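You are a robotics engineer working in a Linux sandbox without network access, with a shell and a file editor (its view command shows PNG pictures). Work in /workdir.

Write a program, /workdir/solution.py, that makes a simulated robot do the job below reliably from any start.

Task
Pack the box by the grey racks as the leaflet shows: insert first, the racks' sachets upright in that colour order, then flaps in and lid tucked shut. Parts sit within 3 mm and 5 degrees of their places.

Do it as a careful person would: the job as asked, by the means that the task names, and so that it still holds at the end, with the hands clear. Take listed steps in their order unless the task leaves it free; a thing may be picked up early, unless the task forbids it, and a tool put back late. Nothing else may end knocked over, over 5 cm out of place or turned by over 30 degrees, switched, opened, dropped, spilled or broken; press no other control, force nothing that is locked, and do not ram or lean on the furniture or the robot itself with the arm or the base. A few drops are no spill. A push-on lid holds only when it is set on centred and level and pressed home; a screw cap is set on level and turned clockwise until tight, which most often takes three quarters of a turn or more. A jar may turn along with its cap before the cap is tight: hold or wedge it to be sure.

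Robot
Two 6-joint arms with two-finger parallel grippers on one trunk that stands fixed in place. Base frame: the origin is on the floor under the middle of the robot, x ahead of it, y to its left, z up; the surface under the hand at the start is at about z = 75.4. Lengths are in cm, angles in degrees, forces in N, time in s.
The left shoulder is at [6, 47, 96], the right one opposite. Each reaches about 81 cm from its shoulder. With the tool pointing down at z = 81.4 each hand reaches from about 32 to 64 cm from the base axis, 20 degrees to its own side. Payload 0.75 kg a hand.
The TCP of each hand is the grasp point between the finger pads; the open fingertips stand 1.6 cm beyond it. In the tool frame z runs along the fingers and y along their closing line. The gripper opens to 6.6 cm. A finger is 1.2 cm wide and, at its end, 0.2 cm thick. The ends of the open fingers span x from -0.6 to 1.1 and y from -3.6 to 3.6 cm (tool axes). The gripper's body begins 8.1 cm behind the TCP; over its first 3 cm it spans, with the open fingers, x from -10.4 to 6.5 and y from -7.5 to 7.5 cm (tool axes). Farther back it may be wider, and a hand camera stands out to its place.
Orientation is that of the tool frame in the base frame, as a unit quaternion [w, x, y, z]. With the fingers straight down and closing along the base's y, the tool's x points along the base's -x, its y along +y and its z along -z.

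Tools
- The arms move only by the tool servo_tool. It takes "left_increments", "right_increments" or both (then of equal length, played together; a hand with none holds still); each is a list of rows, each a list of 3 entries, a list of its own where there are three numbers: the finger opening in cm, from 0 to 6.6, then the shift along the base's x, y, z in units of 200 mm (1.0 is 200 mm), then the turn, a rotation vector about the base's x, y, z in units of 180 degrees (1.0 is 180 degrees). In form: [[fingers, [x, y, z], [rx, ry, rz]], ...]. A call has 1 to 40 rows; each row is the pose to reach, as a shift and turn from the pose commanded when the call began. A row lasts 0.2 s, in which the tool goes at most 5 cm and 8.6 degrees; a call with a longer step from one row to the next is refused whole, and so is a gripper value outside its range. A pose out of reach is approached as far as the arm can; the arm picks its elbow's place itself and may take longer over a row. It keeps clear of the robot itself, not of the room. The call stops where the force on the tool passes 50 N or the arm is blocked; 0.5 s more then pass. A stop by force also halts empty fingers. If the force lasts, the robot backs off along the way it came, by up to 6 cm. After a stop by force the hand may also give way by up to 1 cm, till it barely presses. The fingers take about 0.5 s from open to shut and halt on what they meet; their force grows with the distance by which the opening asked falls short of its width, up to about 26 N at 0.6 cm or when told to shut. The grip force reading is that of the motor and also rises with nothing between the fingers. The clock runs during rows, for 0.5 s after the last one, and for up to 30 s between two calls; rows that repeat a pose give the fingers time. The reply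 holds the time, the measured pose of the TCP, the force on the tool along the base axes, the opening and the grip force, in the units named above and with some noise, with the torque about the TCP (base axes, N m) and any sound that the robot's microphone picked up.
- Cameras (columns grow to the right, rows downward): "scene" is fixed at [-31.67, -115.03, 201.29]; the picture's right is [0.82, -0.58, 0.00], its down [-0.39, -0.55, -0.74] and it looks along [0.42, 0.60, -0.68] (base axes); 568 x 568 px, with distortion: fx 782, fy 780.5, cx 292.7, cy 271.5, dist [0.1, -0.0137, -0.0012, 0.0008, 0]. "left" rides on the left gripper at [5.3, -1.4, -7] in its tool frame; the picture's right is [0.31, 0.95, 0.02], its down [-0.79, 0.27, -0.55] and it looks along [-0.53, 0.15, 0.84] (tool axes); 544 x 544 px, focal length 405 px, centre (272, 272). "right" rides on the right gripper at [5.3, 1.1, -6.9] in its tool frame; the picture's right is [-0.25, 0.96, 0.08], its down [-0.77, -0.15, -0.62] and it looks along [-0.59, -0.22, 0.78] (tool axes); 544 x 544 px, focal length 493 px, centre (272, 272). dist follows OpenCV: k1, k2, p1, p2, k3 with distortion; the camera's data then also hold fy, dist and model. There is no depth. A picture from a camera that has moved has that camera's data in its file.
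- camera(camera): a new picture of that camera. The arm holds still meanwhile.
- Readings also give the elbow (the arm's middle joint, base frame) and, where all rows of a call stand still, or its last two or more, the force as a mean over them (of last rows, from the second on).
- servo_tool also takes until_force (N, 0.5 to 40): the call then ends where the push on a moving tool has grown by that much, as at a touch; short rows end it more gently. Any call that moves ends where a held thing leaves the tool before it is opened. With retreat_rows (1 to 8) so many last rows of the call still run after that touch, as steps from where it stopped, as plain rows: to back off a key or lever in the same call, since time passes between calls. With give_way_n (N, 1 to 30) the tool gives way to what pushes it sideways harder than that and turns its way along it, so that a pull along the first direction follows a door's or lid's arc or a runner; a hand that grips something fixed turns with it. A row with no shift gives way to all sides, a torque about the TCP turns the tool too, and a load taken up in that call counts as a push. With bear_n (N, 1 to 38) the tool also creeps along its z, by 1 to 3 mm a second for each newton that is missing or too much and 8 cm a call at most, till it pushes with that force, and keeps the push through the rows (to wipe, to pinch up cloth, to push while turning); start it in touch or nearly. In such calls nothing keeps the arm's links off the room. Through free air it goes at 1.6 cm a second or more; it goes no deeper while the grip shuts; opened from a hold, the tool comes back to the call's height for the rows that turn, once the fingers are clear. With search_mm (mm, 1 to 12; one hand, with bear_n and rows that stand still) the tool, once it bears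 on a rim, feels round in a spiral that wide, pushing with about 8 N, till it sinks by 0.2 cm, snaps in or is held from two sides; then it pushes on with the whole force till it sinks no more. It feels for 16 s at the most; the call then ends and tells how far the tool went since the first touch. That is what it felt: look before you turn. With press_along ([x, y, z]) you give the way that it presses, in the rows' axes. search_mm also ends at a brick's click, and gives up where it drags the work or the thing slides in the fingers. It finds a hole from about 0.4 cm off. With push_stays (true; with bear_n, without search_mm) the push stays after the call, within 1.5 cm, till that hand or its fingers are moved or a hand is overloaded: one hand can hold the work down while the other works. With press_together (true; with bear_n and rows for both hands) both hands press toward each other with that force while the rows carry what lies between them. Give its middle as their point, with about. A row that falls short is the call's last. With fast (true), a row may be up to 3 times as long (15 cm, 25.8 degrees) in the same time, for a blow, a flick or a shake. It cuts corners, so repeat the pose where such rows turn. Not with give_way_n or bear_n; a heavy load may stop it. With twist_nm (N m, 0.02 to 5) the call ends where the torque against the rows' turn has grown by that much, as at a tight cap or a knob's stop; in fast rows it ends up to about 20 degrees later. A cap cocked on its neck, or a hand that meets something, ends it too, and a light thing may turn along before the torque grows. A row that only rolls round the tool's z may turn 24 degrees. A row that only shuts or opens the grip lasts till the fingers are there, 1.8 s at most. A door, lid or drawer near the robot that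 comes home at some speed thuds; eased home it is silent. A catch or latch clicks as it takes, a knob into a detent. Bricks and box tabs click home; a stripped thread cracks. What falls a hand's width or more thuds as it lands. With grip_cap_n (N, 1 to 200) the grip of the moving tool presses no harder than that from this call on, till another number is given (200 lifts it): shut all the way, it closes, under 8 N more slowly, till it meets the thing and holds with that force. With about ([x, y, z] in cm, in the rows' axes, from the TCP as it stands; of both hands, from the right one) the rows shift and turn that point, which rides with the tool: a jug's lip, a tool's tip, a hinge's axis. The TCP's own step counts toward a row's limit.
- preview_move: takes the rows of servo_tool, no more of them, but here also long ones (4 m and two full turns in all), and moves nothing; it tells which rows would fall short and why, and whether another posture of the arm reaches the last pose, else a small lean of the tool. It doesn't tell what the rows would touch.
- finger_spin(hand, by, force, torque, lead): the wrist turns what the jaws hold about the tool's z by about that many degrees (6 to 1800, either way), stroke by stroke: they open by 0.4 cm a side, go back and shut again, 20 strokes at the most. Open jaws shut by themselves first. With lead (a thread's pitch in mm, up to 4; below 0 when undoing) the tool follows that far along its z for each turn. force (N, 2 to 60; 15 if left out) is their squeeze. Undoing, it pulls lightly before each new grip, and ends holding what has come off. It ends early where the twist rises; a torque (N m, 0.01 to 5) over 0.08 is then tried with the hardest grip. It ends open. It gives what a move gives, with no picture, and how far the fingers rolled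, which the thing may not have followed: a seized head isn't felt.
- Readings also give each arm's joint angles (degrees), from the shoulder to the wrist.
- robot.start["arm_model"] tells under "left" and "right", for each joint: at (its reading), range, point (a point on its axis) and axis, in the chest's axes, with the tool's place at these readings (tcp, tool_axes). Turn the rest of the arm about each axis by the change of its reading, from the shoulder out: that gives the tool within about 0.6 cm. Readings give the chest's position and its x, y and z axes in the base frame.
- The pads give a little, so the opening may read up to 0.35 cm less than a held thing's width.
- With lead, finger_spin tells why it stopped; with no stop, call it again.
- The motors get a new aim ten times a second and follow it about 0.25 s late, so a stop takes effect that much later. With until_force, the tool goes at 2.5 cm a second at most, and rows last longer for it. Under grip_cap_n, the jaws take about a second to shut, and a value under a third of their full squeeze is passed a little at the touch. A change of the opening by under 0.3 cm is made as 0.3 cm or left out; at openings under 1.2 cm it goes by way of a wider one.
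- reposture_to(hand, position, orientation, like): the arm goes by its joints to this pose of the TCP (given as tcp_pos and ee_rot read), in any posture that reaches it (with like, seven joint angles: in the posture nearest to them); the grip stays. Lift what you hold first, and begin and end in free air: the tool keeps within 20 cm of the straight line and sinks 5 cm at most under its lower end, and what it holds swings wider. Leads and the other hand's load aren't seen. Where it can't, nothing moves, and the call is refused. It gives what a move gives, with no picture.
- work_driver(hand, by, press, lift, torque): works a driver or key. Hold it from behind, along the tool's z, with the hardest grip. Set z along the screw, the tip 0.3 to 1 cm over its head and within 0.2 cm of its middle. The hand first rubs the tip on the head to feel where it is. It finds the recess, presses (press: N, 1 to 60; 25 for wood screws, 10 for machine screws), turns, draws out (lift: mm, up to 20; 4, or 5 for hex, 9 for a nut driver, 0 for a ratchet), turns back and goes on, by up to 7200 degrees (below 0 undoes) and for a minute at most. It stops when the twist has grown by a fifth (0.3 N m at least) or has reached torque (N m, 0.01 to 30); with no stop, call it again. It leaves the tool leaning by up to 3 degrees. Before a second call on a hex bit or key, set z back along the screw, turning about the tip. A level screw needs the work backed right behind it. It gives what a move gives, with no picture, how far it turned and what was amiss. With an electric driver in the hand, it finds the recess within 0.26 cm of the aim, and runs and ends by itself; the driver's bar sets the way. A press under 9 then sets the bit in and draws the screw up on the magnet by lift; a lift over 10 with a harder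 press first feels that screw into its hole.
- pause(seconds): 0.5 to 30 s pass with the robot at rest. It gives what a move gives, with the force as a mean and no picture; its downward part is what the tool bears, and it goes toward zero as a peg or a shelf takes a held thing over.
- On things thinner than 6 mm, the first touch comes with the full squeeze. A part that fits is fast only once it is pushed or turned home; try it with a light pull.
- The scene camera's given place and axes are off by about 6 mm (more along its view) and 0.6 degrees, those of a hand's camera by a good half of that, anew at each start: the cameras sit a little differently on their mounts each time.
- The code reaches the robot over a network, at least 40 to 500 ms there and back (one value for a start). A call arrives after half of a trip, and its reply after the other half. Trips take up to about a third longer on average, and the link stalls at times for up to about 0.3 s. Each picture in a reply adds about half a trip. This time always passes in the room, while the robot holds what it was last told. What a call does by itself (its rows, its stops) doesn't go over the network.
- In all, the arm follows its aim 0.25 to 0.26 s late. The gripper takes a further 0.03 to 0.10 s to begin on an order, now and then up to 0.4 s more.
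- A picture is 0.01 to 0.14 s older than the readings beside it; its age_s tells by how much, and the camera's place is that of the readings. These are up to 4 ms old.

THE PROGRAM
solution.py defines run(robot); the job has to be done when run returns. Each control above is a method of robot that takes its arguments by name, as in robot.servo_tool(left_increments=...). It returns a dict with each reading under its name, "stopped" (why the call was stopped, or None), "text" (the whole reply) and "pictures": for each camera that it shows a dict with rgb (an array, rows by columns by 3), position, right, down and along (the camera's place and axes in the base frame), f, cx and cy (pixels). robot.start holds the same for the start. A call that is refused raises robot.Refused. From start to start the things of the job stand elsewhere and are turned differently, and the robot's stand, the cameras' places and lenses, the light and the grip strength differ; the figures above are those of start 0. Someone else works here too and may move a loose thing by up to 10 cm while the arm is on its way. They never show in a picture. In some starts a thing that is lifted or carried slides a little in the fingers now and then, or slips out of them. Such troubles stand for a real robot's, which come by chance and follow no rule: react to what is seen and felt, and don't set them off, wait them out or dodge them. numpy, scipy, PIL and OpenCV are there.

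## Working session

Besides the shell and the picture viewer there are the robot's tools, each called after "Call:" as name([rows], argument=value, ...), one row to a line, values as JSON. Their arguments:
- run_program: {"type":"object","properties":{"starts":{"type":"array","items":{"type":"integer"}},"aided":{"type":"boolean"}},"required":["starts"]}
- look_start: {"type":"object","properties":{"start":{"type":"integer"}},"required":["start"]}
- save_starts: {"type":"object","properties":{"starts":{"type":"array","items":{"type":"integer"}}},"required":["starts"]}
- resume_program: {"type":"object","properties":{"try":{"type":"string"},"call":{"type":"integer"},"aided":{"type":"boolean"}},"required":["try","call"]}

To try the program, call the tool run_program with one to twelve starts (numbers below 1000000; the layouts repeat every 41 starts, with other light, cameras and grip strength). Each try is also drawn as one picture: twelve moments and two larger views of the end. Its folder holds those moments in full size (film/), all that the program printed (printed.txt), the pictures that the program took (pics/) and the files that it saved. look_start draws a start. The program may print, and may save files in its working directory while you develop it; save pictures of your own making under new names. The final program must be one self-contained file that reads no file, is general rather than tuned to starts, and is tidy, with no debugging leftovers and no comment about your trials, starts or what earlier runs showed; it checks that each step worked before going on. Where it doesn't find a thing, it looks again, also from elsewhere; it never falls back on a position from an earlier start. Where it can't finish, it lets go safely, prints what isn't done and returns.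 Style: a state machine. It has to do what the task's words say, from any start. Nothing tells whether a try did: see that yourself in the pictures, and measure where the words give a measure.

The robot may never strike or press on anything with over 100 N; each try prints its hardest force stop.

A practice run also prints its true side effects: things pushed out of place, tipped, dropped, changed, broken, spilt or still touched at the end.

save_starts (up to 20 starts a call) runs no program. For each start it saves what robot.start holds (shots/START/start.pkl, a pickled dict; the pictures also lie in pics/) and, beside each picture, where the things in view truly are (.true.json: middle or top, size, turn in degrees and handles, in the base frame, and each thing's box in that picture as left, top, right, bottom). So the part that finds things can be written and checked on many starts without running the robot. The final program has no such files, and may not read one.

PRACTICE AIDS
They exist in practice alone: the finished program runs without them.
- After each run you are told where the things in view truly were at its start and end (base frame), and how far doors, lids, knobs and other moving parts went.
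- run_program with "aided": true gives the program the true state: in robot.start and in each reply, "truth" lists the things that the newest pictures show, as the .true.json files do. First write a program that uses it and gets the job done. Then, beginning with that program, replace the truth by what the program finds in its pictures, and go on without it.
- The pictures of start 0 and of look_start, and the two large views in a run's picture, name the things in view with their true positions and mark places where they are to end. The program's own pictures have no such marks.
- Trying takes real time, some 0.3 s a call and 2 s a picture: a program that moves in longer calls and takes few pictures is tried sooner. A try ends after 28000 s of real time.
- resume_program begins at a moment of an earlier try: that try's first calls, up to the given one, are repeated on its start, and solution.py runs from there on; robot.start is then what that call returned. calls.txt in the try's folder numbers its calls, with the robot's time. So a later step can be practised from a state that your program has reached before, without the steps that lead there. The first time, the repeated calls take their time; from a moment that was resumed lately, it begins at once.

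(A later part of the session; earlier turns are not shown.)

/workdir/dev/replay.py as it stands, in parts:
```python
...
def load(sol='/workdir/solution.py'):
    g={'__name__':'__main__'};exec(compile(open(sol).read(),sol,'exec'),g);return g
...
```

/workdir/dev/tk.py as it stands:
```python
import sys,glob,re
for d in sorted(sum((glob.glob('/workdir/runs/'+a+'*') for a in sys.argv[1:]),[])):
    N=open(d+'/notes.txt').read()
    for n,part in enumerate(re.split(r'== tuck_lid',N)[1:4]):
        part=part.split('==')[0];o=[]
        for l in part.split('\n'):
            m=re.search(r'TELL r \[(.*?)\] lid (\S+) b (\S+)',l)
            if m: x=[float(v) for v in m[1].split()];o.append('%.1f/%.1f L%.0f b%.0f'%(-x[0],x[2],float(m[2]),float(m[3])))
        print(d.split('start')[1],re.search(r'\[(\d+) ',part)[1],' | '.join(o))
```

Call:
run_program(starts=[217,218,219,220,221,222,223,224,225,226,227,228], aided=true)

```text
start 217: the program ran to its end; ended at 1053 s after 507 calls; force stops 0; side effects: none; picture: runs/061_start217/film.png
truly, at the start (base frame, cm): variety box middle [50.3, 9.6, 78.5], turned -97.0 degrees; slotted insert middle [55.7, 30.1, 76.6], turned -70.0 degrees; orange sachet middle [40.4, 30.7, 78.9]; orange sachet middle [44.3, -12.6, 78.9]; lemon sachet middle [43.6, -3.3, 78.9]; lemon sachet middle [39.9, 27.7, 78.9]; apple sachet middle [41.6, 36.5, 78.9]; apple sachet middle [45.8, -0.7, 78.9]; berry sachet middle [45.2, -6.6, 78.9]; berry sachet middle [44.4, -9.6, 78.9]; grape sachet middle [42.2, 39.4, 78.9]; grape sachet middle [41.0, 33.6, 78.9]; variety box right dust flap middle [49.7, 2.4, 82.7], turned to 118.0 degrees (shut 0.0, open 150.0); sachet rack middle [45.2, -6.6, 76.7], turned -99.0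 degrees; variety box left dust flap middle [51.4, 16.8, 82.7], turned to 118.0 degrees (shut 0.0, open 150.0); sachet rack middle [41.0, 33.6, 76.7], turned -101.0 degrees
truly, at the end (base frame, cm): variety box middle [39.5, 8.9, 78.4], turned -59.0 degrees; slotted insert middle [39.7, 8.9, 76.8], turned -59.0 degrees; orange sachet middle [36.9, 13.5, 78.4]; orange sachet middle [37.5, 12.5, 78.5]; lemon sachet middle [38.8, 10.6, 78.5]; apple sachet middle [39.3, 9.6, 78.5]; apple sachet middle [39.9, 8.5, 78.5]; berry sachet middle [40.6, 7.4, 78.5]; berry sachet middle [41.3, 6.4, 78.5]; grape sachet middle [41.8, 5.3, 78.5]; grape sachet middle [42.5, 4.3, 78.5]; sachet rack middle [41.0, 33.6, 76.7], turned -101.0 degrees; variety box tuck flap middle [35.4, 6.4, 80.8], turned to 10.0 degrees (shut 10.0, open 80.0); sachet rack middle [45.2, -6.6, 76.7], turned -99.0 degrees; variety box lid middle [39.6, 8.9, 81.8], turned to -0.0 degrees (shut 0.0, open 115.0); variety box left dust flap middle [36.9, 13.8, 81.6], turned to 0.9 degrees (shut 0.0, open 150.0)
truly, parts that move: variety box right dust flap turns from 0 (shut) to 150 (open) degrees: 118 at the start, -0 to 150 on the way, 0.9 at the end; variety box left dust flap turns from 0 (shut) to 150 (open) degrees: 118 at the start, -0 to 118 on the way, 0.9 at the end; variety box tuck flap turns from 10 (shut) to 80 (open) degrees: 62 at the start, 2.1 to 80 on the way, 10 at the end; variety box lid turns from 0 (shut) to 115 (open) degrees: 115 at the start, -0 to 115.3 on the way, -0 at the end
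check_lid: the box has moved
The box is packed and shut.

start 218: the program ran to its end; ended at 867 s after 537 calls; force stops 0; side effects: vb box is still touched; vb box lid is still touched; picture: runs/061_start218/film.png
truly, at the start (base frame, cm): variety box middle [53.5, 7.2, 78.2], turned -118.0 degrees; slotted insert middle [57.5, 27.1, 76.3], turned 82.0 degrees; orange sachet middle [43.8, 28.0, 78.6]; orange sachet middle [41.8, -8.0, 78.6]; lemon sachet middle [44.6, 34.0, 78.6]; lemon sachet middle [42.3, -14.0, 78.6]; apple sachet middle [44.2, 31.0, 78.6]; apple sachet middle [42.1, -11.0, 78.6]; berry sachet middle [42.6, -17.0, 78.6]; berry sachet middle [43.4, 25.1, 78.6]; grape sachet middle [40.5, -3.5, 78.6]; grape sachet middle [43.1, 22.1, 78.6]; sachet rack middle [43.8, 28.0, 76.4], turned -97.0 degrees; variety box left dust flap middle [57.2, 13.6, 82.5], turned to 118.0 degrees (shut 0.0, open 150.0); variety box right dust flap middle [50.3, 0.7, 82.5], turned to 118.0 degrees (shut 0.0, open 150.0); sachet rack middle [42.1, -11.0, 76.4], turned -85.0 degrees
truly, at the end (base frame, cm): variety box middle [44.2, 8.6, 78.1], turned -56.0 degrees; slotted insert middle [44.3, 8.8, 76.5], turned 124.0 degrees; orange sachet middle [40.8, 13.3, 78.2]; orange sachet middle [41.5, 12.2, 78.2]; lemon sachet middle [42.2, 11.3, 78.2]; lemon sachet middle [42.8, 10.5, 78.1]; apple sachet middle [43.5, 9.2, 78.2]; apple sachet middle [44.2, 8.2, 78.2]; berry sachet middle [45.7, 6.0, 78.2]; berry sachet middle [44.9, 7.2, 78.2]; grape sachet middle [46.9, 4.1, 78.2]; grape sachet middle [46.3, 5.1, 78.2]; variety box lid middle [44.2, 8.7, 81.6], turned to 1.7 degrees (shut 0.0, open 115.0); variety box tuck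 flap middle [40.2, 6.0, 80.8], turned to 8.3 degrees (shut 10.0, open 80.0); variety box right dust flap middle [47.5, 4.1, 81.3], turned to 1.4 degrees (shut 0.0, open 150.0); variety box left dust flap middle [41.3, 13.4, 81.4], turned to 1.4 degrees (shut 0.0, open 150.0)
truly, parts that move: variety box left dust flap turns from 0 (shut) to 150 (open) degrees: 118 at the start, -0 to 118 on the way, 1.4 at the end; variety box right dust flap turns from 0 (shut) to 150 (open) degrees: 118 at the start, -0 to 130.7 on the way, 1.4 at the end; rear open box tuck flap turns from 10 (shut) to 80 (open) degrees: 62 at the start, 62 to 62 on the way, 62 at the end; variety box lid turns from 0 (shut) to 115 (open) degrees: 115 at the start, 1.7 to 115.3 on the way, 1.7 at the end; variety box tuck flap turns from 10 (shut) to 80 (open) degrees: 62 at the start, -10.9 to 64.9 on the way, 8.3 at the end
check_lid: the box has moved
tuck_lid: a place is out of the right hand's reach
recover: a place is out of the right hand's reach
recover: a place is out of the right hand's reach
recover: a place is out of the right hand's reach
recover: a place is out of the right hand's reach
recover: a place is out of the right hand's reach
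raise_hands: a place is out of the right hand's reach
Not done: the lid isn't tucked shut.

start 219: the program ran to its end; ended at 946 s after 498 calls; force stops 0; side effects: none; picture: runs/061_start219/film.png
truly, at the start (base frame, cm): variety box middle [38.1, -1.4, 78.5], turned 5.0 degrees; slotted insert middle [48.4, 14.6, 76.6], turned -86.0 degrees; orange sachet middle [31.9, -28.1, 79.0]; orange sachet middle [31.9, 12.5, 79.0]; lemon sachet middle [31.8, -22.1, 79.0]; lemon sachet middle [34.2, 18.1, 79.0]; apple sachet middle [31.7, -19.0, 79.0]; apple sachet middle [31.9, -25.1, 79.0]; berry sachet middle [36.7, 23.7, 79.0]; berry sachet middle [31.6, -16.0, 79.0]; grape sachet middle [33.7, 15.0, 79.0]; grape sachet middle [35.5, 20.9, 79.0]; variety box tuck flap middle [37.4, 7.7, 91.9], turned to 62.0 degrees (shut 10.0, open 80.0); variety box lid middle [37.6, 5.8, 86.5], turned to 115.0 degrees (shut 0.0, open 115.0); leaflet middle [48.8, -33.1, 89.1], turned -88.0 degrees; variety box left dust flap middle [30.7, -1.7, 82.9], turned to 118.0 degrees (shut 0.0, open 150.0)
truly, at the end (base frame, cm): variety box middle [32.2, 1.2, 78.5], turned -95.0 degrees; slotted insert middle [32.4, 1.2, 76.8], turned -95.0 degrees; orange sachet middle [32.3, 5.4, 78.5]; orange sachet middle [32.4, 6.6, 78.5]; lemon sachet middle [32.1, 3.0, 78.5]; lemon sachet middle [32.2, 4.4, 78.6]; apple sachet middle [32.0, 1.7, 78.5]; apple sachet middle [31.9, 0.4, 78.5]; berry sachet middle [31.8, -0.6, 78.6]; berry sachet middle [31.7, -1.8, 78.5]; grape sachet middle [31.5, -4.3, 78.5]; grape sachet middle [31.7, -3.0, 78.5]; variety box right dust flap middle [32.1, -4.4, 81.8], turned to 2.4 degrees (shut 0.0, open 150.0);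 variety box tuck flap middle [27.4, 1.6, 81.8], turned to 6.1 degrees (shut 10.0, open 80.0); variety box lid middle [32.3, 1.2, 82.3], turned to 5.0 degrees (shut 0.0, open 115.0); sachet rack middle [31.8, -22.1, 76.7], turned -88.0 degrees
truly, parts that move: variety box tuck flap turns from 10 (shut) to 80 (open) degrees: 62 at the start, -12 to 69.6 on the way, 6.1 at the end; variety box lid turns from 0 (shut) to 115 (open) degrees: 115 at the start, -0 to 115.3 on the way, 5 at the end; variety box left dust flap turns from 0 (shut) to 150 (open) degrees: 118 at the start, -0 to 118 on the way, 2.4 at the end; variety box right dust flap turns from 0 (shut) to 150 (open) degrees: 118 at the start, -0 to 118 on the way, 2.4 at the end
Not done: the lid isn't tucked shut.

start 220: the program ran to its end; ended at 868 s after 495 calls; force stops 0; side effects: none; picture: runs/061_start220/film.png
truly, at the start (base frame, cm): variety box middle [49.1, -6.8, 78.9], turned -112.0 degrees; slotted insert middle [54.3, 10.8, 77.0], turned -83.0 degrees; orange sachet middle [42.7, -30.5, 79.3]; orange sachet middle [39.1, 11.9, 79.3]; lemon sachet middle [42.8, 3.4, 79.3]; lemon sachet middle [42.3, -33.5, 79.3]; apple sachet middle [40.4, 9.1, 79.3]; apple sachet middle [41.4, -39.6, 79.3]; berry sachet middle [41.7, 6.3, 79.3]; berry sachet middle [37.8, 14.6, 79.3]; grape sachet middle [44.1, -26.0, 79.3]; grape sachet middle [42.4, -36.6, 79.3]; sachet rack middle [40.4, 9.1, 77.0], turned -65.0 degrees; variety box left dust flap middle [52.1, 0.1, 83.3], turned to 118.0 degrees (shut 0.0, open 150.0); variety box right dust flap middle [46.5, -13.8, 83.3], turned to 118.0 degrees (shut 0.0, open 150.0); variety box tuck flap middle [57.6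, -10.2, 92.4], turned to 62.0 degrees (shut 10.0, open 80.0)
truly, at the end (base frame, cm): variety box middle [45.1, -8.7, 78.9], turned -66.0 degrees; slotted insert middle [45.2, -8.8, 77.1], turned -66.0 degrees; orange sachet middle [43.4, -4.9, 78.9]; orange sachet middle [42.9, -3.8, 78.9]; lemon sachet middle [43.9, -6.1, 78.9]; lemon sachet middle [44.3, -7.0, 78.9]; apple sachet middle [45.0, -8.4, 78.9]; apple sachet middle [45.5, -9.3, 78.9]; berry sachet middle [46.5, -11.8, 78.9]; berry sachet middle [45.8, -10.5, 78.9]; grape sachet middle [47.0, -12.8, 78.9]; grape sachet middle [47.4, -13.9, 78.9]; sachet rack middle [40.4, 9.1, 77.0], turned -65.0 degrees; sachet rack middle [42.3, -33.5, 77.0], turned -98.0 degrees; variety box left dust flap middle [43.1, -3.4, 82.2], turned to 0.9 degrees (shut 0.0, open 150.0); leaflet middle [60.7, -40.8, 91.5], turned -86.0 degrees
truly, parts that move: variety box left dust flap turns from 0 (shut) to 150 (open) degrees: 118 at the start, -0 to 125.4 on the way, 0.9 at the end; variety box right dust flap turns from 0 (shut) to 150 (open) degrees: 118 at the start, -0 to 118.7 on the way, 0.9 at the end; variety box tuck flap turns from 10 (shut) to 80 (open) degrees: 62 at the start, -8.5 to 77.4 on the way, 10 at the end; variety box lid turns from 0 (shut) to 115 (open) degrees: 115 at the start, -0 to 115.5 on the way, -0 at the end
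The box is packed and shut.

start 221: the program ran to its end; ended at 853 s after 470 calls; force stops 0; side effects: none; picture: runs/061_start221/film.png
truly, at the start (base frame, cm): variety box middle [53.7, 8.0, 77.7], turned -97.0 degrees; slotted insert middle [55.1, 23.5, 75.8], turned -106.0 degrees; orange sachet middle [41.2, 33.1, 78.1]; orange sachet middle [42.4, -9.4, 78.1]; lemon sachet middle [40.7, 30.2, 78.1]; lemon sachet middle [44.3, -18.1, 78.1]; apple sachet middle [40.9, 24.2, 78.1]; apple sachet middle [43.7, -15.2, 78.1]; berry sachet middle [41.4, 21.2, 78.1]; berry sachet middle [41.8, -6.5, 78.1]; grape sachet middle [41.3, 27.2, 78.1]; grape sachet middle [43.1, -12.3, 78.1]; variety box left dust flap middle [54.8, 15.2, 81.9], turned to 118.0 degrees (shut 0.0, open 150.0); sachet rack middle [41.3, 27.2, 75.9], turned -97.0 degrees; sachet rack middle [43.1, -12.3, 75.9], turned -78.0 degrees; variety box tuck flap middle [62.6, 7.0, 90.8], turned to 62.0 degrees (shut 10.0, open 80.0)
truly, at the end (base frame, cm): variety box middle [42.9, 5.4, 77.7], turned -67.0 degrees; slotted insert middle [43.0, 5.3, 76.0], turned -67.0 degrees; orange sachet middle [40.7, 10.6, 77.7]; orange sachet middle [41.3, 9.1, 77.7]; lemon sachet middle [41.6, 8.2, 77.7]; lemon sachet middle [42.5, 7.0, 77.7]; apple sachet middle [42.6, 5.9, 77.7]; apple sachet middle [43.2, 4.9, 77.7]; berry sachet middle [43.6, 3.7, 77.7]; berry sachet middle [44.2, 2.6, 77.7]; grape sachet middle [44.6, 1.5, 77.7]; grape sachet middle [45.2, 0.4, 77.7]; sachet rack middle [41.3, 27.2, 75.9], turned -97.0 degrees; sachet rack middle [43.1, -12.3, 75.9], turned -78.0 degrees; variety box tuck flap middle [38.6, 3.6, 80.1], turned to 10.0 degrees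 (shut 10.0, open 80.0); variety box right dust flap middle [45.4, 0.4, 80.9], turned to 0.9 degrees (shut 0.0, open 150.0)
truly, parts that move: variety box left dust flap turns from 0 (shut) to 150 (open) degrees: 118 at the start, -0 to 118 on the way, 0.9 at the end; variety box tuck flap turns from 10 (shut) to 80 (open) degrees: 62 at the start, -6.3 to 68.5 on the way, 10 at the end; variety box right dust flap turns from 0 (shut) to 150 (open) degrees: 118 at the start, -0 to 118 on the way, 0.9 at the end; variety box lid turns from 0 (shut) to 115 (open) degrees: 115 at the start, -0 to 115.6 on the way, -0 at the end
The box is packed and shut.

start 222: the program ran to its end; ended at 827 s after 465 calls; force stops 0; side effects: none; picture: runs/061_start222/film.png
truly, at the start (base frame, cm): variety box middle [47.1, 10.6, 78.2], turned -74.0 degrees; slotted insert middle [48.4, 28.9, 76.2], turned 116.0 degrees; orange sachet middle [33.8, 22.8, 78.7]; orange sachet middle [33.7, 25.9, 78.7]; lemon sachet middle [33.5, 32.1, 78.7]; lemon sachet middle [39.5, -7.0, 78.7]; apple sachet middle [33.3, 35.3, 78.7]; apple sachet middle [39.1, -3.7, 78.7]; berry sachet middle [39.8, -13.3, 78.7]; berry sachet middle [38.3, -16.2, 78.7]; grape sachet middle [33.6, 29.0, 78.7]; grape sachet middle [39.1, -10.0, 78.7]; variety box right dust flap middle [49.4, 3.3, 82.6], turned to 118.0 degrees (shut 0.0, open 150.0); sachet rack middle [39.1, -10.0, 76.3], turned -98.0 degrees; variety box tuck flap middle [56.1, 13.1, 91.9], turned to 62.0 degrees (shut 10.0, open 80.0); variety box lid middle [54.3, 12.6, 86.4], turned to 115.0 degrees (shut 0.0, open 115.0)
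truly, at the end (base frame, cm): variety box middle [39.0, 7.9, 78.2], turned -61.0 degrees; slotted insert middle [38.9, 7.8, 76.4], turned 119.0 degrees; orange sachet middle [37.1, 11.8, 78.2]; orange sachet middle [36.2, 13.1, 78.2]; lemon sachet middle [37.6, 10.8, 78.2]; lemon sachet middle [38.1, 9.6, 78.2]; apple sachet middle [38.8, 8.5, 78.2]; apple sachet middle [39.3, 7.2, 78.2]; berry sachet middle [39.9, 6.2, 78.2]; berry sachet middle [40.4, 5.0, 78.2]; grape sachet middle [41.2, 4.1, 78.2]; grape sachet middle [41.7, 2.9, 78.2]; sachet rack middle [33.6, 29.0, 76.3], turned -88.0 degrees; sachet rack middle [39.1, -10.0, 76.3], turned -98.0 degrees; variety box left dust flap middle [36.4, 13.1, 81.5], turned to 0.9 degrees (shut 0.0, open 150.0); variety box tuck flap middle [34.6, 5.5, 80.7], turned to 10.0 degrees (shut 10.0, open 80.0)
truly, parts that move: variety box right dust flap turns from 0 (shut) to 150 (open) degrees: 118 at the start, -0 to 118 on the way, 0.9 at the end; variety box tuck flap turns from 10 (shut) to 80 (open) degrees: 62 at the start, 0.3 to 67.1 on the way, 10 at the end; variety box lid turns from 0 (shut) to 115 (open) degrees: 115 at the start, -0 to 115.5 on the way, -0 at the end; variety box left dust flap turns from 0 (shut) to 150 (open) degrees: 118 at the start, -0 to 118.4 on the way, 0.9 at the end
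The box is packed and shut.

start 223: the program ran to its end; ended at 903 s after 486 calls; force stops 0; side effects: none; picture: runs/061_start223/film.png
truly, at the start (base frame, cm): variety box middle [47.3, 1.1, 78.3], turned -16.0 degrees; slotted insert middle [55.1, 23.2, 76.5], turned -90.0 degrees; orange sachet middle [42.6, 16.8, 78.8]; orange sachet middle [43.3, -15.9, 78.8]; lemon sachet middle [43.7, 25.6, 78.8]; lemon sachet middle [43.4, 13.8, 78.8]; apple sachet middle [43.1, -21.8, 78.8]; apple sachet middle [43.0, -24.8, 78.8]; berry sachet middle [43.6, 22.7, 78.8]; berry sachet middle [43.2, -18.8, 78.8]; grape sachet middle [43.6, 19.7, 78.8]; grape sachet middle [43.4, -12.9, 78.8]; variety box left dust flap middle [40.4, 3.3, 82.6], turned to 118.0 degrees (shut 0.0, open 150.0); variety box tuck flap middle [49.7, 9.7, 91.4], turned to 62.0 degrees (shut 10.0, open 80.0); variety box lid middle [49.2, 7.9, 86.1], turned to 115.0 degrees (shut 0.0, open 115.0); variety box right dust flap middle [54.3, -0.6, 82.6], turned to 118.0 degrees (shut 0.0, open 150.0)
truly, at the end (base frame, cm): variety box middle [43.1, 1.3, 78.3], turned -88.0 degrees; slotted insert middle [43.1, 1.2, 76.7], turned -88.0 degrees; orange sachet middle [42.7, 6.8, 78.4]; orange sachet middle [43.0, 5.5, 78.4]; lemon sachet middle [42.9, 4.1, 78.4]; lemon sachet middle [42.8, 3.1, 78.4]; apple sachet middle [43.0, 1.8, 78.4]; apple sachet middle [43.0, 0.6, 78.4]; berry sachet middle [43.0, -0.6, 78.4]; berry sachet middle [43.1, -1.7, 78.4]; grape sachet middle [43.1, -2.9, 78.4]; grape sachet middle [43.1, -4.2, 78.4]; sachet rack middle [43.2, -18.8, 76.6], turned -92.0 degrees; sachet rack middle [43.6, 19.7, 76.6], turned -92.0 degrees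; variety box left dust flap middle [43.1, 6.8, 81.5], turned to 0.9 degrees (shut 0.0, open 150.0); variety box right dust flap middle [43.5, -4.2, 81.5], turned to 0.9 degrees (shut 0.0, open 150.0)
truly, parts that move: variety box left dust flap turns from 0 (shut) to 150 (open) degrees: 118 at the start, -0 to 118 on the way, 0.9 at the end; variety box tuck flap turns from 10 (shut) to 80 (open) degrees: 62 at the start, -9.1 to 64.4 on the way, 10.1 at the end; variety box lid turns from 0 (shut) to 115 (open) degrees: 115 at the start, -0 to 115.2 on the way, -0 at the end; variety box right dust flap turns from 0 (shut) to 150 (open) degrees: 118 at the start, -0 to 118.3 on the way, 0.9 at the end
The box is packed and shut.

start 224: the program ran to its end; ended at 888 s after 485 calls; force stops 0; side effects: none; picture: runs/061_start224/film.png
truly, at the start (base frame, cm): variety box middle [43.2, 2.1, 77.5], turned -126.0 degrees; slotted insert middle [56.1, 22.2, 75.5], turned -98.0 degrees; orange sachet middle [44.1, 22.1, 78.0]; orange sachet middle [40.9, -10.2, 78.0]; lemon sachet middle [44.0, 28.4, 78.0]; lemon sachet middle [40.5, -19.7, 78.0]; apple sachet middle [44.2, 19.0, 78.0]; apple sachet middle [41.8, -22.8, 78.0]; berry sachet middle [44.6, 31.7, 78.0]; berry sachet middle [41.0, -16.5, 78.0]; grape sachet middle [44.0, 25.3, 78.0]; grape sachet middle [40.2, -13.4, 78.0]; variety box tuck flap middle [50.9, -3.5, 91.4], turned to 62.0 degrees (shut 10.0, open 80.0); variety box right dust flap middle [38.9, -4.3, 82.0], turned to 118.0 degrees (shut 0.0, open 150.0); variety box lid middle [49.3, -2.3, 85.8], turned to 115.0 degrees (shut 0.0, open 115.0); sachet rack middle [40.4, -16.5, 75.6], turned -88.0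 degrees
truly, at the end (base frame, cm): variety box middle [40.0, 2.9, 77.5], turned -84.0 degrees; slotted insert middle [40.0, 2.8, 75.7], turned -84.0 degrees; orange sachet middle [39.4, 8.7, 77.5]; orange sachet middle [39.5, 7.2, 77.5]; lemon sachet middle [39.7, 5.9, 77.5]; lemon sachet middle [39.8, 4.6, 77.5]; apple sachet middle [40.2, 3.3, 77.5]; apple sachet middle [40.1, 2.0, 77.5]; berry sachet middle [40.4, 0.9, 77.5]; berry sachet middle [40.4, -0.4, 77.5]; grape sachet middle [40.5, -1.6, 77.5]; grape sachet middle [40.7, -3.0, 77.5]; sachet rack middle [40.4, -16.5, 75.6], turned -88.0 degrees; leaflet middle [54.6, -30.4, 89.6], turned -91.0 degrees; sachet rack middle [44.0, 25.3, 75.6], turned -88.0 degrees; variety box right dust flap middle [40.9, -2.9, 80.9], turned to 0.9 degrees (shut 0.0, open 150.0)
truly, parts that move: variety box tuck flap turns from 10 (shut) to 80 (open) degrees: 62 at the start, -6.2 to 79.2 on the way, 10 at the end; variety box right dust flap turns from 0 (shut) to 150 (open) degrees: 118 at the start, -0 to 118 on the way, 0.9 at the end; variety box lid turns from 0 (shut) to 115 (open) degrees: 115 at the start, -0 to 115.5 on the way, -0 at the end; variety box left dust flap turns from 0 (shut) to 150 (open) degrees: 118 at the start, -0 to 118 on the way, 0.9 at the end
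The box is packed and shut.

start 225: the program ran to its end; ended at 812 s after 473 calls; force stops 0; side effects: none; picture: runs/061_start225/film.png
truly, at the start (base frame, cm): variety box middle [47.6, 1.7, 78.4], turned -99.0 degrees; slotted insert middle [52.7, 22.2, 76.5], turned 93.0 degrees; orange sachet middle [32.5, -15.8, 78.8]; orange sachet middle [35.2, 14.3, 78.8]; lemon sachet middle [32.6, -18.8, 78.8]; lemon sachet middle [32.6, -21.8, 78.8]; apple sachet middle [32.7, -24.8, 78.8]; apple sachet middle [32.4, -12.8, 78.8]; berry sachet middle [35.9, 20.2, 78.8]; berry sachet middle [35.6, 17.2, 78.8]; grape sachet middle [36.7, 26.1, 78.8]; grape sachet middle [36.3, 23.2, 78.8]; variety box right dust flap middle [46.7, -5.5, 82.6], turned to 118.0 degrees (shut 0.0, open 150.0); sachet rack middle [35.9, 20.2, 76.6], turned -97.0 degrees; sachet rack middle [32.6, -18.8, 76.6], turned -89.0 degrees; variety box left dust flap middle [48.9, 8.8, 82.6], turned to 118.0 degrees (shut 0.0, open 150.0)
truly, at the end (base frame, cm): variety box middle [33.1, -1.2, 78.4], turned -97.0 degrees; slotted insert middle [33.0, -1.2, 76.7], turned 83.0 degrees; orange sachet middle [33.5, 3.0, 78.4]; orange sachet middle [33.7, 4.1, 78.4]; lemon sachet middle [33.5, 1.9, 78.4]; lemon sachet middle [33.3, 0.5, 78.4]; apple sachet middle [33.0, -1.7, 78.4]; apple sachet middle [33.2, -0.7, 78.4]; berry sachet middle [32.8, -3.0, 78.4]; berry sachet middle [32.7, -4.2, 78.4]; grape sachet middle [32.6, -5.3, 78.4]; grape sachet middle [32.4, -6.5, 78.4]; leaflet middle [48.4, -30.2, 89.6], turned -88.0 degrees; sachet rack middle [32.6, -18.8, 76.6], turned -89.0 degrees; sachet rack middle [35.9, 20.2, 76.6], turned -97.0 degrees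; variety box right dust flap middle [32.7, -6.7, 81.6], turned to 0.9 degrees (shut 0.0, open 150.0)
truly, parts that move: variety box right dust flap turns from 0 (shut) to 150 (open) degrees: 118 at the start, -0 to 118 on the way, 0.9 at the end; variety box left dust flap turns from 0 (shut) to 150 (open) degrees: 118 at the start, -0 to 120.7 on the way, 0.9 at the end; variety box tuck flap turns from 10 (shut) to 80 (open) degrees: 62 at the start, -5.6 to 80 on the way, 10.1 at the end; variety box lid turns from 0 (shut) to 115 (open) degrees: 115 at the start, -0 to 125.2 on the way, -0 at the end
take_insert: the insert isn't under the hand
The box is packed and shut.

start 226: the program ran to its end; ended at 494 s after 293 calls; force stops 0; side effects: none; picture: runs/061_start226/film.png
truly, at the start (base frame, cm): variety box middle [53.5, -5.0, 77.6], turned -85.0 degrees; slotted insert middle [56.9, 15.6, 75.7], turned -88.0 degrees; orange sachet middle [37.4, -31.0, 78.1]; orange sachet middle [39.6, -18.9, 78.1]; lemon sachet middle [40.8, -22.2, 78.1]; lemon sachet middle [45.2, 22.7, 78.1]; apple sachet middle [39.2, -28.2, 78.1]; apple sachet middle [43.3, 16.8, 78.1]; berry sachet middle [43.6, 13.6, 78.0]; berry sachet middle [41.4, 11.0, 78.1]; grape sachet middle [44.3, 19.7, 78.1]; grape sachet middle [39.8, -25.2, 78.1]; sachet rack middle [43.3, 16.8, 75.7], turned -108.0 degrees; variety box left dust flap middle [53.1, 2.5, 82.0], turned to 118.0 degrees (shut 0.0, open 150.0); variety box lid middle [60.8, -4.3, 85.7], turned to 115.0 degrees (shut 0.0, open 115.0); variety box tuck flap middle [62.7, -4.2, 91.1], turned to 62.0 degrees (shut 10.0, open 80.0)
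truly, at the end (base frame, cm): variety box middle [40.8, -2.2, 77.6], turned -95.0 degrees; slotted insert middle [40.8, -2.1, 75.8], turned -95.0 degrees; orange sachet middle [41.3, 2.2, 77.6]; orange sachet middle [41.2, 3.7, 77.6]; lemon sachet middle [41.0, -0.1, 77.6]; lemon sachet middle [41.1, 1.0, 77.6]; apple sachet middle [40.8, -2.8, 77.6]; apple sachet middle [41.0, -1.5, 77.6]; berry sachet middle [40.6, -4.0, 77.6]; berry sachet middle [41.4, 11.0, 78.1]; grape sachet middle [44.3, 19.7, 78.1]; grape sachet middle [39.8, -25.2, 78.1]; variety box right dust flap middle [40.5, -9.6, 82.0], turned to 118.0 degrees (shut 0.0, open 150.0); variety box lid middle [48.2, -2.8, 85.6], turned to 116.2 degrees (shut 0.0, open 115.0); variety box left dust flap middle [41.8, 5.3, 82.0], turned to 118.0 degrees (shut 0.0, open 150.0); variety box tuck flap middle [50.2, -3.0, 91.0], turned to 62.0 degrees (shut 10.0, open 80.0)
truly, parts that move: variety box left dust flap turns from 0 (shut) to 150 (open) degrees: 118 at the start, 118 to 118 on the way, 118 at the end; variety box lid turns from 0 (shut) to 115 (open) degrees: 115 at the start, 115 to 116.2 on the way, 116.2 at the end; variety box tuck flap turns from 10 (shut) to 80 (open) degrees: 62 at the start, 62 to 62 on the way, 62 at the end; variety box right dust flap turns from 0 (shut) to 150 (open) degrees: 118 at the start, 118 to 118 on the way, 118 at the end
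release_sachet: a place is out of the left hand's reach
recover: a place is out of the left hand's reach
recover: a place is out of the left hand's reach
recover: a place is out of the left hand's reach
recover: a place is out of the left hand's reach
recover: a place is out of the left hand's reach
recover: a place is out of the left hand's reach
raise_hands: a place is out of the left hand's reach
Not done: 4 of 10 sachets aren't packed; the lid isn't tucked shut.

start 227: the program ran to its end; ended at 803 s after 469 calls; force stops 0; side effects: none; picture: runs/061_start227/film.png
truly, at the start (base frame, cm): variety box middle [46.4, 5.0, 78.6], turned -103.0 degrees; slotted insert middle [50.7, 22.1, 76.5], turned -98.0 degrees; orange sachet middle [38.5, -17.7, 79.0]; orange sachet middle [36.7, 17.1, 79.0]; lemon sachet middle [38.2, 23.4, 79.0]; lemon sachet middle [39.2, 29.8, 79.0]; apple sachet middle [36.9, 27.1, 79.0]; apple sachet middle [37.0, -14.7, 79.0]; berry sachet middle [37.9, -20.9, 79.0]; berry sachet middle [36.5, 20.6, 79.0]; grape sachet middle [38.8, -24.0, 79.0]; grape sachet middle [37.2, -11.4, 79.0]; variety box right dust flap middle [44.9, -2.7, 83.1], turned to 118.0 degrees (shut 0.0, open 150.0); variety box tuck flap middle [55.7, 2.8, 92.6], turned to 62.0 degrees (shut 10.0, open 80.0); variety box lid middle [53.8, 3.3, 86.9], turned to 115.0 degrees (shut 0.0, open 115.0); variety box left dust flap middle [48.4, 12.5, 83.1], turned to 118.0 degrees (shut 0.0, open 150.0)
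truly, at the end (base frame, cm): variety box middle [38.5, 0.0, 78.6], turned -84.0 degrees; slotted insert middle [38.4, 0.0, 76.7], turned -85.0 degrees; orange sachet middle [38.2, 4.5, 78.6]; orange sachet middle [38.0, 6.0, 78.6]; lemon sachet middle [38.3, 1.8, 78.6]; lemon sachet middle [38.2, 3.1, 78.6]; apple sachet middle [38.4, 0.5, 78.6]; apple sachet middle [38.5, -0.8, 78.6]; berry sachet middle [38.7, -3.4, 78.6]; berry sachet middle [38.7, -2.1, 78.6]; grape sachet middle [39.1, -6.0, 78.6]; grape sachet middle [38.9, -4.5, 78.6]; sachet rack middle [37.4, 23.6, 76.6], turned -107.0 degrees; sachet rack middle [38.0, -17.7, 76.6], turned -83.0 degrees; leaflet middle [53.7, -29.8, 91.0], turned -90.0 degrees; variety box right dust flap middle [39.3, -5.9, 82.0], turned to 0.9 degrees (shut 0.0, open 150.0)
truly, parts that move: variety box right dust flap turns from 0 (shut) to 150 (open) degrees: 118 at the start, -0 to 118 on the way, 0.9 at the end; variety box tuck flap turns from 10 (shut) to 80 (open) degrees: 62 at the start, 0.1 to 71.6 on the way, 9.9 at the end; variety box lid turns from 0 (shut) to 115 (open) degrees: 115 at the start, -0 to 115.9 on the way, -0 at the end; variety box left dust flap turns from 0 (shut) to 150 (open) degrees: 118 at the start, -0 to 123.3 on the way, 0.9 at the end; rear open box tuck flap turns from 10 (shut) to 80 (open) degrees: 62 at the start, 62 to 62 on the way, 62 at the end
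The box is packed and shut.

start 228: the program ran to its end; ended at 824 s after 490 calls; force stops 0; side effects: none; picture: runs/061_start228/film.png
truly, at the start (base frame, cm): variety box middle [50.1, -0.4, 77.6], turned -87.0 degrees; slotted insert middle [48.9, 21.2, 75.7], turned -82.0 degrees; orange sachet middle [35.5, 14.7, 78.1]; orange sachet middle [42.5, -21.8, 78.1]; lemon sachet middle [43.5, -27.8, 78.1]; lemon sachet middle [44.1, -30.7, 78.1]; apple sachet middle [35.2, 11.7, 78.1]; apple sachet middle [35.7, 17.7, 78.1]; berry sachet middle [44.8, -33.6, 78.1]; berry sachet middle [42.8, -24.8, 78.1]; grape sachet middle [36.0, 20.7, 78.1]; grape sachet middle [37.0, 23.7, 78.1]; variety box left dust flap middle [50.1, 7.0, 81.9], turned to 118.0 degrees (shut 0.0, open 150.0); sachet rack middle [35.7, 17.7, 75.8], turned -95.0 degrees; variety box tuck flap middle [59.1, 0.1, 90.8], turned to 62.0 degrees (shut 10.0, open 80.0); variety box lid middle [57.3, 0.0, 85.5], turned to 115.0 degrees (shut 0.0, open 115.0)
truly, at the end (base frame, cm): variety box middle [35.8, 0.3, 77.6], turned -90.0 degrees; sachet rack middle [35.7, 17.7, 75.8], turned -95.0 degrees; variety box left dust flap middle [36.1, 5.8, 80.8], turned to 0.9 degrees (shut 0.0, open 150.0); sachet rack middle [43.4, -27.8, 75.8], turned -77.0 degrees; variety box tuck flap middle [31.0, 0.3, 80.0], turned to 10.0 degrees (shut 10.0, open 80.0); variety box lid middle [35.8, 0.3, 80.9], turned to -0.0 degrees (shut 0.0, open 115.0); leaflet middle [58.9, -33.6, 88.8], turned -86.0 degrees; variety box right dust flap middle [36.0, -5.3, 80.8], turned to 0.9 degrees (shut 0.0, open 150.0)
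truly, parts that move: variety box left dust flap turns from 0 (shut) to 150 (open) degrees: 118 at the start, -0 to 118 on the way, 0.9 at the end; variety box tuck flap turns from 10 (shut) to 80 (open) degrees: 62 at the start, -9.2 to 67.5 on the way, 10 at the end; variety box lid turns from 0 (shut) to 115 (open) degrees: 115 at the start, -0 to 115.5 on the way, -0 at the end; variety box right dust flap turns from 0 (shut) to 150 (open) degrees: 118 at the start, -0 to 118 on the way, 0.9 at the end; rear open box tuck flap turns from 10 (shut) to 80 (open) degrees: 62 at the start, 62 to 62 on the way, 62 at the end
check_lid: the lid can't be made out
The box is packed and shut.
```

```bash
cd /workdir; cp solution.py out/sol_061.py; cp -r src out/src_061; for d in runs/061_*; do cp solution.py $d/; done; python3 dev/judge.py 061; python3 dev/tk.py 061; grep -h "flaps -\?1 " runs/061*/notes.txt | awk '{print $4,$5}' | tr '\n' ';'
```

```text
217 OK  max x 0.28 y -0.26 r 0.30 ang [ 1  1  0 10] place_box:12 check_lid:5 tuck_lid:2 recover:1 RELIFT:1
218 BAD max x -0.28 y 0.51 r 0.52 ang [1 1 2 8] place_box:12 set_sachet:12 retake_sachet:2 recover:7 TIGHT:1
219 BAD max x -0.28 y -0.23 r 0.35 ang [2 2 5 6] place_box:12 check_lid:8 press_lid:7 TIGHT:1
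220 OK  max x 0.12 y -0.31 r 0.32 ang [ 1  1  0 10] place_box:12 RELIFT:1 TIGHT:1
221 OK  max x 0.26 y -0.25 r 0.33 ang [ 1  1  0 10] place_box:12
222 OK  max x 0.23 y 0.16 r 0.27 ang [ 1  1  0 10] place_box:12 TIGHT:2
223 OK  max x -0.24 y -0.23 r 0.27 ang [ 1  1  0 10] place_box:12
224 BAD max x 0.24 y -0.27 r 0.36 ang [ 1  1  0 10] place_box:12 TIGHT:1
225 OK  max x -0.11 y -0.17 r 0.18 ang [ 1  1  0 10] place_box:14 take_insert:3 recover:1 TIGHT:1
226 BAD max x 1.58 y -17.33 r 17.37 ang [118 118 116  62] place_box:8 recover:7 RELIFT:3
227 OK  max x 0.17 y -0.17 r 0.20 ang [ 1  1  0 10] place_box:12 RELIFT:1
228 OK  max x 0.10 y 0.18 r 0.21 ang [ 1  1  0 10] place_box:12 check_lid:4 recover:1
mean [-0.03 -0.02  0.03] std [0.14 0.15 0.04]
217 434 7.8/8.8 L18 b39 | 6.0/8.3 L16 b39 | 4.9/8.0 L20 b69 | 3.9/8.5 L25 b98 | 4.0/8.5 L25 b95 | 5.3/8.0 L17 b53 | 5.9/6.7 L4 b20 | 6.0/6.5 L0 b20 | 5.7/7.9 L7 b20 | 5.9/14.4 L27 b40
217 476 7.4/8.7 L18 b40 | 6.1/7.9 L15 b40 | 5.0/7.7 L17 b68 | 4.1/8.4 L24 b97 | 4.4/7.0 L8 b97 | 4.6/7.3 L-0 b90 | 6.9/14.8 L-0 b90
218 504 8.4/9.0 L18 b35 | 7.1/8.0 L12 b35 | 5.8/8.0 L17 b77 | 4.8/8.3 L21 b106 | 4.7/8.2 L21 b110 | 4.7/8.1 L19 b111 | 5.4/6.9 L2 b92
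219 427 7.9/8.7 L16 b37 | 6.9/7.9 L12 b37 | 5.5/8.2 L19 b58 | 4.3/7.8 L15 b112 | 4.8/7.0 L6 b94 | 4.9/7.4 L-0 b90 | 7.6/14.6 L5 b94
220 460 8.4/10.1 L26 b39 | 6.7/7.9 L12 b39 | 4.9/7.7 L17 b90 | 4.5/7.7 L14 b108 | 4.8/7.2 L8 b95 | 5.1/7.3 L-0 b90 | 7.7/15.0 L-0 b90
221 437 8.5/8.8 L17 b39 | 6.7/8.0 L14 b39 | 5.3/7.9 L19 b75 | 4.7/7.6 L14 b100 | 4.9/7.0 L6 b95 | 5.1/7.2 L-0 b90 | 7.7/14.8 L-0 b90
222 434 7.5/8.8 L16 b39 | 6.2/8.1 L13 b39 | 4.7/7.9 L17 b81 | 4.3/7.5 L9 b96 | 4.3/7.2 L6 b94 | 4.5/7.4 L-0 b90 | 7.0/15.3 L-0 b90
223 447 7.9/8.9 L18 b36 | 6.6/8.1 L14 b36 | 5.3/8.0 L18 b61 | 4.1/7.9 L17 b109 | 4.6/7.5 L10 b91 | 4.3/7.3 L9 b102 | 4.4/7.3 L9 b102 | 4.7/7.4 L-0 b90 | 7.4/14.4 L-0 b90
224 452 8.8/8.5 L14 b36 | 7.1/8.1 L14 b36 | 5.8/8.1 L20 b68 | 5.0/7.4 L11 b106 | 5.2/7.2 L8 b99 | 5.5/7.2 L-0 b90 | 8.3/14.6 L-0 b90
225 442 7.8/9.0 L19 b36 | 6.6/8.0 L12 b36 | 4.9/8.0 L20 b75 | 4.2/7.9 L17 b106 | 4.3/7.5 L11 b102 | 4.4/7.3 L8 b99 | 4.7/7.4 L-0 b90 | 7.5/14.8 L-0 b90
227 438 8.5/8.9 L15 b39 | 6.7/8.0 L11 b39 | 5.1/8.0 L16 b82 | 4.6/7.7 L10 b96 | 4.6/7.5 L8 b96 | 4.8/7.4 L-0 b90 | 7.5/14.9 L-0 b90
228 430 8.9/8.7 L16 b42 | 7.2/8.1 L13 b42 | 5.6/8.1 L19 b81 | 4.8/8.1 L18 b108 | 5.0/7.6 L13 b109 | 5.4/7.4 L10 b95 | 5.3/7.5 L10 b95 | 5.3/7.4 L10 b95 | 5.3/7.4 L10 b95 | 5.3/7.4 L10 b95 | 5.2/7.3 L10 b95 | 5.3/7.3 L10 b95 | 5.3/6.9 L4 b93 | 5.3/7.4 L-0 b90 | 8.4/13.1 L-0 b90
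1 0.78;-1 0.78;1 0.75;-1 0.76;1 0.78;-1 0.77;1 0.78;-1 0.79;1 0.79;-1 0.79;1 0.78;-1 0.77;1 0.76;-1 0.75;1 0.78;-1 0.79;1 0.76;-1 0.79;1 0.77;-1 0.78;1 0.78;-1 0.76;
```

```bash
cd /workdir; for s in 217 218 219 220 221 222 223 224 225 227 228; do echo -n "$s "; grep SACHETS runs/061_start$s/notes.txt | tail -1 | cut -d' ' -f6-; done; echo; grep -n "TELL r\|== \| lid " runs/061_start219/notes.txt | tail -42 | cut -c1-170 | head -24; python3 - <<'EOF'
import pickle
L=pickle.load(open('/workdir/runs/061_start219/log.pkl','rb'))
for i,(n,k,r) in enumerate(L):
    if i>435 and n=='servo_tool' and 'right_increments' in k and r['right_tcp_pos'][2]<85: print(i,r['right_tcp_pos'],r['right_wrist_force'],r.get('heard'))
EOF
```

```text
217 0(0.14 -0.16 -9) 1(0.14 -0.09 -8) 2(0.16 0.20 9) 3(0.28 0.07 nan) 4(0.19 0.19 9) 5(0.14 0.17 8) 6(0.17 0.10 nan) 7(0.26 0.11 nan) 8(0.12 0.14 8) 9(0.20 0.16 9) ins [ 0.17 -0.1   1.61]
218 0(0.15 0.12 7) 1(0.01 -0.03 -0) 2(0.19 0.08 7) 3(-0.03 -0.01 5) 4(0.23 0.05 8) 5(-0.15 0.07 7) 6(0.18 0.07 5) 7(-0.01 -0.16 -0) 8(0.14 0.09 8) 9(0.12 0.10 8) ins [0.12 0.16 1.51]
219 0(-0.27 -0.25 -8) 1(-0.27 -0.20 -8) 2(-0.28 0.05 0) 3(-0.26 -0.11 -7) 4(-0.24 -0.16 -9) 5(-0.23 -0.22 -8) 6(-0.24 0.03 0) 7(-0.24 0.08 9) 8(-0.13 0.13 11) 9(-0.22 0.07 8) ins [0.2  0.02 1.55]
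220 0(-0.02 -0.16 -10) 1(-0.01 -0.11 -7) 2(-0.04 -0.15 -6) 3(-0.04 0.12 4) 4(0.03 -0.18 -9) 5(0.12 0.05 0) 6(-0.09 0.09 8) 7(0.02 -0.12 -6) 8(0.07 0.02 6) 9(-0.01 0.11 7) ins [ 0.05 -0.13  1.48]
221 0(0.01 0.28 8) 1(-0.03 -0.12 -8) 2(-0.10 0.16 4) 3(0.26 -0.07 -8) 4(-0.08 0.10 4) 5(0.08 0.17 nan) 6(-0.02 0.13 2) 7(0.10 0.10 8) 8(0.04 0.16 8) 9(0.16 0.13 8) ins [ 0.05 -0.13  1.48]
222 0(0.07 0.20 8) 1(0.23 -0.10 nan) 2(0.18 0.06 nan) 3(0.04 0.05 2) 4(0.12 0.02 7) 5(-0.08 -0.08 -5) 6(-0.04 0.03 nan) 7(-0.18 0.02 2) 8(0.08 0.12 8) 9(-0.06 0.10 8) ins [-0.14 -0.04  1.52]
223 0(-0.21 0.15 6) 1(0.05 0.05 -1) 2(-0.10 -0.13 -6) 3(-0.24 0.09 nan) 4(-0.08 -0.00 nan) 5(-0.12 0.01 5) 6(-0.17 0.03 nan) 7(-0.10 0.14 7) 8(-0.15 0.15 9) 9(-0.19 0.06 7) ins [-0.   -0.1   1.56]
224 0(0.01 0.10 nan) 1(-0.05 -0.10 -6) 2(0.02 -0.12 -7) 3(-0.02 -0.13 -6) 4(0.24 -0.17 -6) 5(0.01 -0.16 -7) 6(0.19 0.01 nan) 7(0.05 0.01 nan) 8(0.03 0.10 8) 9(0.08 -0.01 nan) ins [-0.01 -0.1   1.57]
225 0(-0.05 -0.16 -10) 1(-0.11 -0.05 -6) 2(0.02 0.08 nan) 3(-0.01 -0.11 -8) 4(0.04 -0.09 -8) 5(-0.04 0.12 nan) 6(-0.08 0.02 nan) 7(-0.03 0.04 nan) 8(0.00 0.16 9) 9(-0.05 0.17 8) ins [-0.1  -0.01  1.48]
227 0(0.13 0.10 nan) 1(0.17 -0.10 -6) 2(0.03 -0.18 -7) 3(-0.01 -0.17 -6) 4(-0.05 -0.16 -6) 5(-0.08 -0.15 -5) 6(-0.02 -0.15 -7) 7(-0.16 -0.13 -6) 8(-0.07 0.07 5) 9(-0.03 -0.13 -7) ins [-0.1   0.01  1.52]
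228 0(0.10 -0.14 -7) 1(0.00 -0.11 -7) 2(-0.10 -0.18 -8) 3(0.00 0.15 7) 4(0.00 0.08 -0) 5(0.10 -0.08 -2) 6(0.10 -0.15 -5) 7(0.10 0.18 8) 8(-0.10 0.11 8) 9(0.00 0.04 8) ins [-0.1   0.    1.51]

426:[443 825s]   TELL l [ 9.04 10.59 10.84] lid 4.90 b 93.90 w 0.00 G 19.20 lean -0 [30.9, -0.6, 78.5] -88.00 0  flaps 2.40 2.40
427:[443 825s] == check_lid
430:[448 837s]   lid 4 0.75 out 0.29
431:[448 837s]   TRUE lid 4.90 b 93.90
433:[448 837s] == press_lid
435:[450 844s]   TELL r [-4.42  1.56  7.08] lid -0.00 b 89.90 w 2.12 G 0.10 lean 0 [31.1, -0.3, 78.5] -88.00 0 thud flaps 0.90 0.90
436:[451 846s]   TELL r [-4.44  1.03 10.81] lid 3.70 b 93.10 w 2.12 G 0.00 lean -0 [31.1, -0.3, 78.5] -89.00 0  flaps 2.00 2.00
437:[451 846s] == check_lid
440:[456 855s]   lid 5 0.76 out 0.36
441:[456 855s]   TRUE lid 5.10 b 93.90
443:[456 855s] == press_lid
445:[458 862s]   TELL r [-4.01  1.54  7.06] lid -0.00 b 89.90 w 1.87 G 0.10 lean 0 [31.2, 0.0, 78.5] -89.00 0 thud flaps 0.90 0.90
446:[459 864s]   TELL r [-4.14  1.18 10.92] lid 4.00 b 93.30 w 1.87 G 0.10 lean 0 [31.2, 0.0, 78.5] -90.00 0  flaps 2.10 2.10
447:[459 864s] == check_lid
450:[464 873s]   lid 5 0.76 out 0.36
451:[464 873s]   TRUE lid 5.10 b 94.00
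453:[464 873s] == press_lid
455:[466 879s]   TELL r [-4.09  1.64  7.08] lid -0.00 b 89.90 w 2.12 G 0.10 lean 0 [31.4, 0.3, 78.5] -90.00 0 thud flaps 0.90 0.90
456:[467 881s]   TELL r [-4.27  1.33 10.96] lid 3.40 b 92.80 w 2.12 G 0.10 lean -0 [31.4, 0.3, 78.5] -91.00 0  flaps 1.90 1.90
457:[467 881s] == check_lid
462:[472 890s]   lid 6 0.69 out 0.26
463:[472 890s]   TRUE lid 5.00 b 93.90
465:[472 890s] == press_lid
467:[474 897s]   TELL r [-4.29  1.41  7.06] lid -0.00 b 89.90 w 2.16 G 0.00 lean 0 [31.6, 0.5, 78.5] -92.00 0 thud flaps 0.90 0.90
437 [28.19, 1.15, 84.49] [-9.1, -9.7, 3.2] None
439 [28.13, 0.89, 83.88] [-3.4, 1.2, 5.8] None
441 [28.13, 0.78, 83.71] [-8.3, -10.3, 8.5] thud
450 [27.29, 0.84, 83.58] [1.8, 1.1, 10.8] thud
458 [27.67, 1.22, 83.6] [0.9, -1.0, 11.0] thud
466 [27.93, 1.66, 83.62] [1.4, 0.3, 10.6] thud
474 [27.99, 1.78, 83.63] [0.8, 0.6, 10.5] thud
482 [28.25, 1.93, 83.62] [0.4, -2.5, 11.1] thud
490 [28.39, 2.0, 83.65] [-0.2, -0.7, 11.2] thud
```

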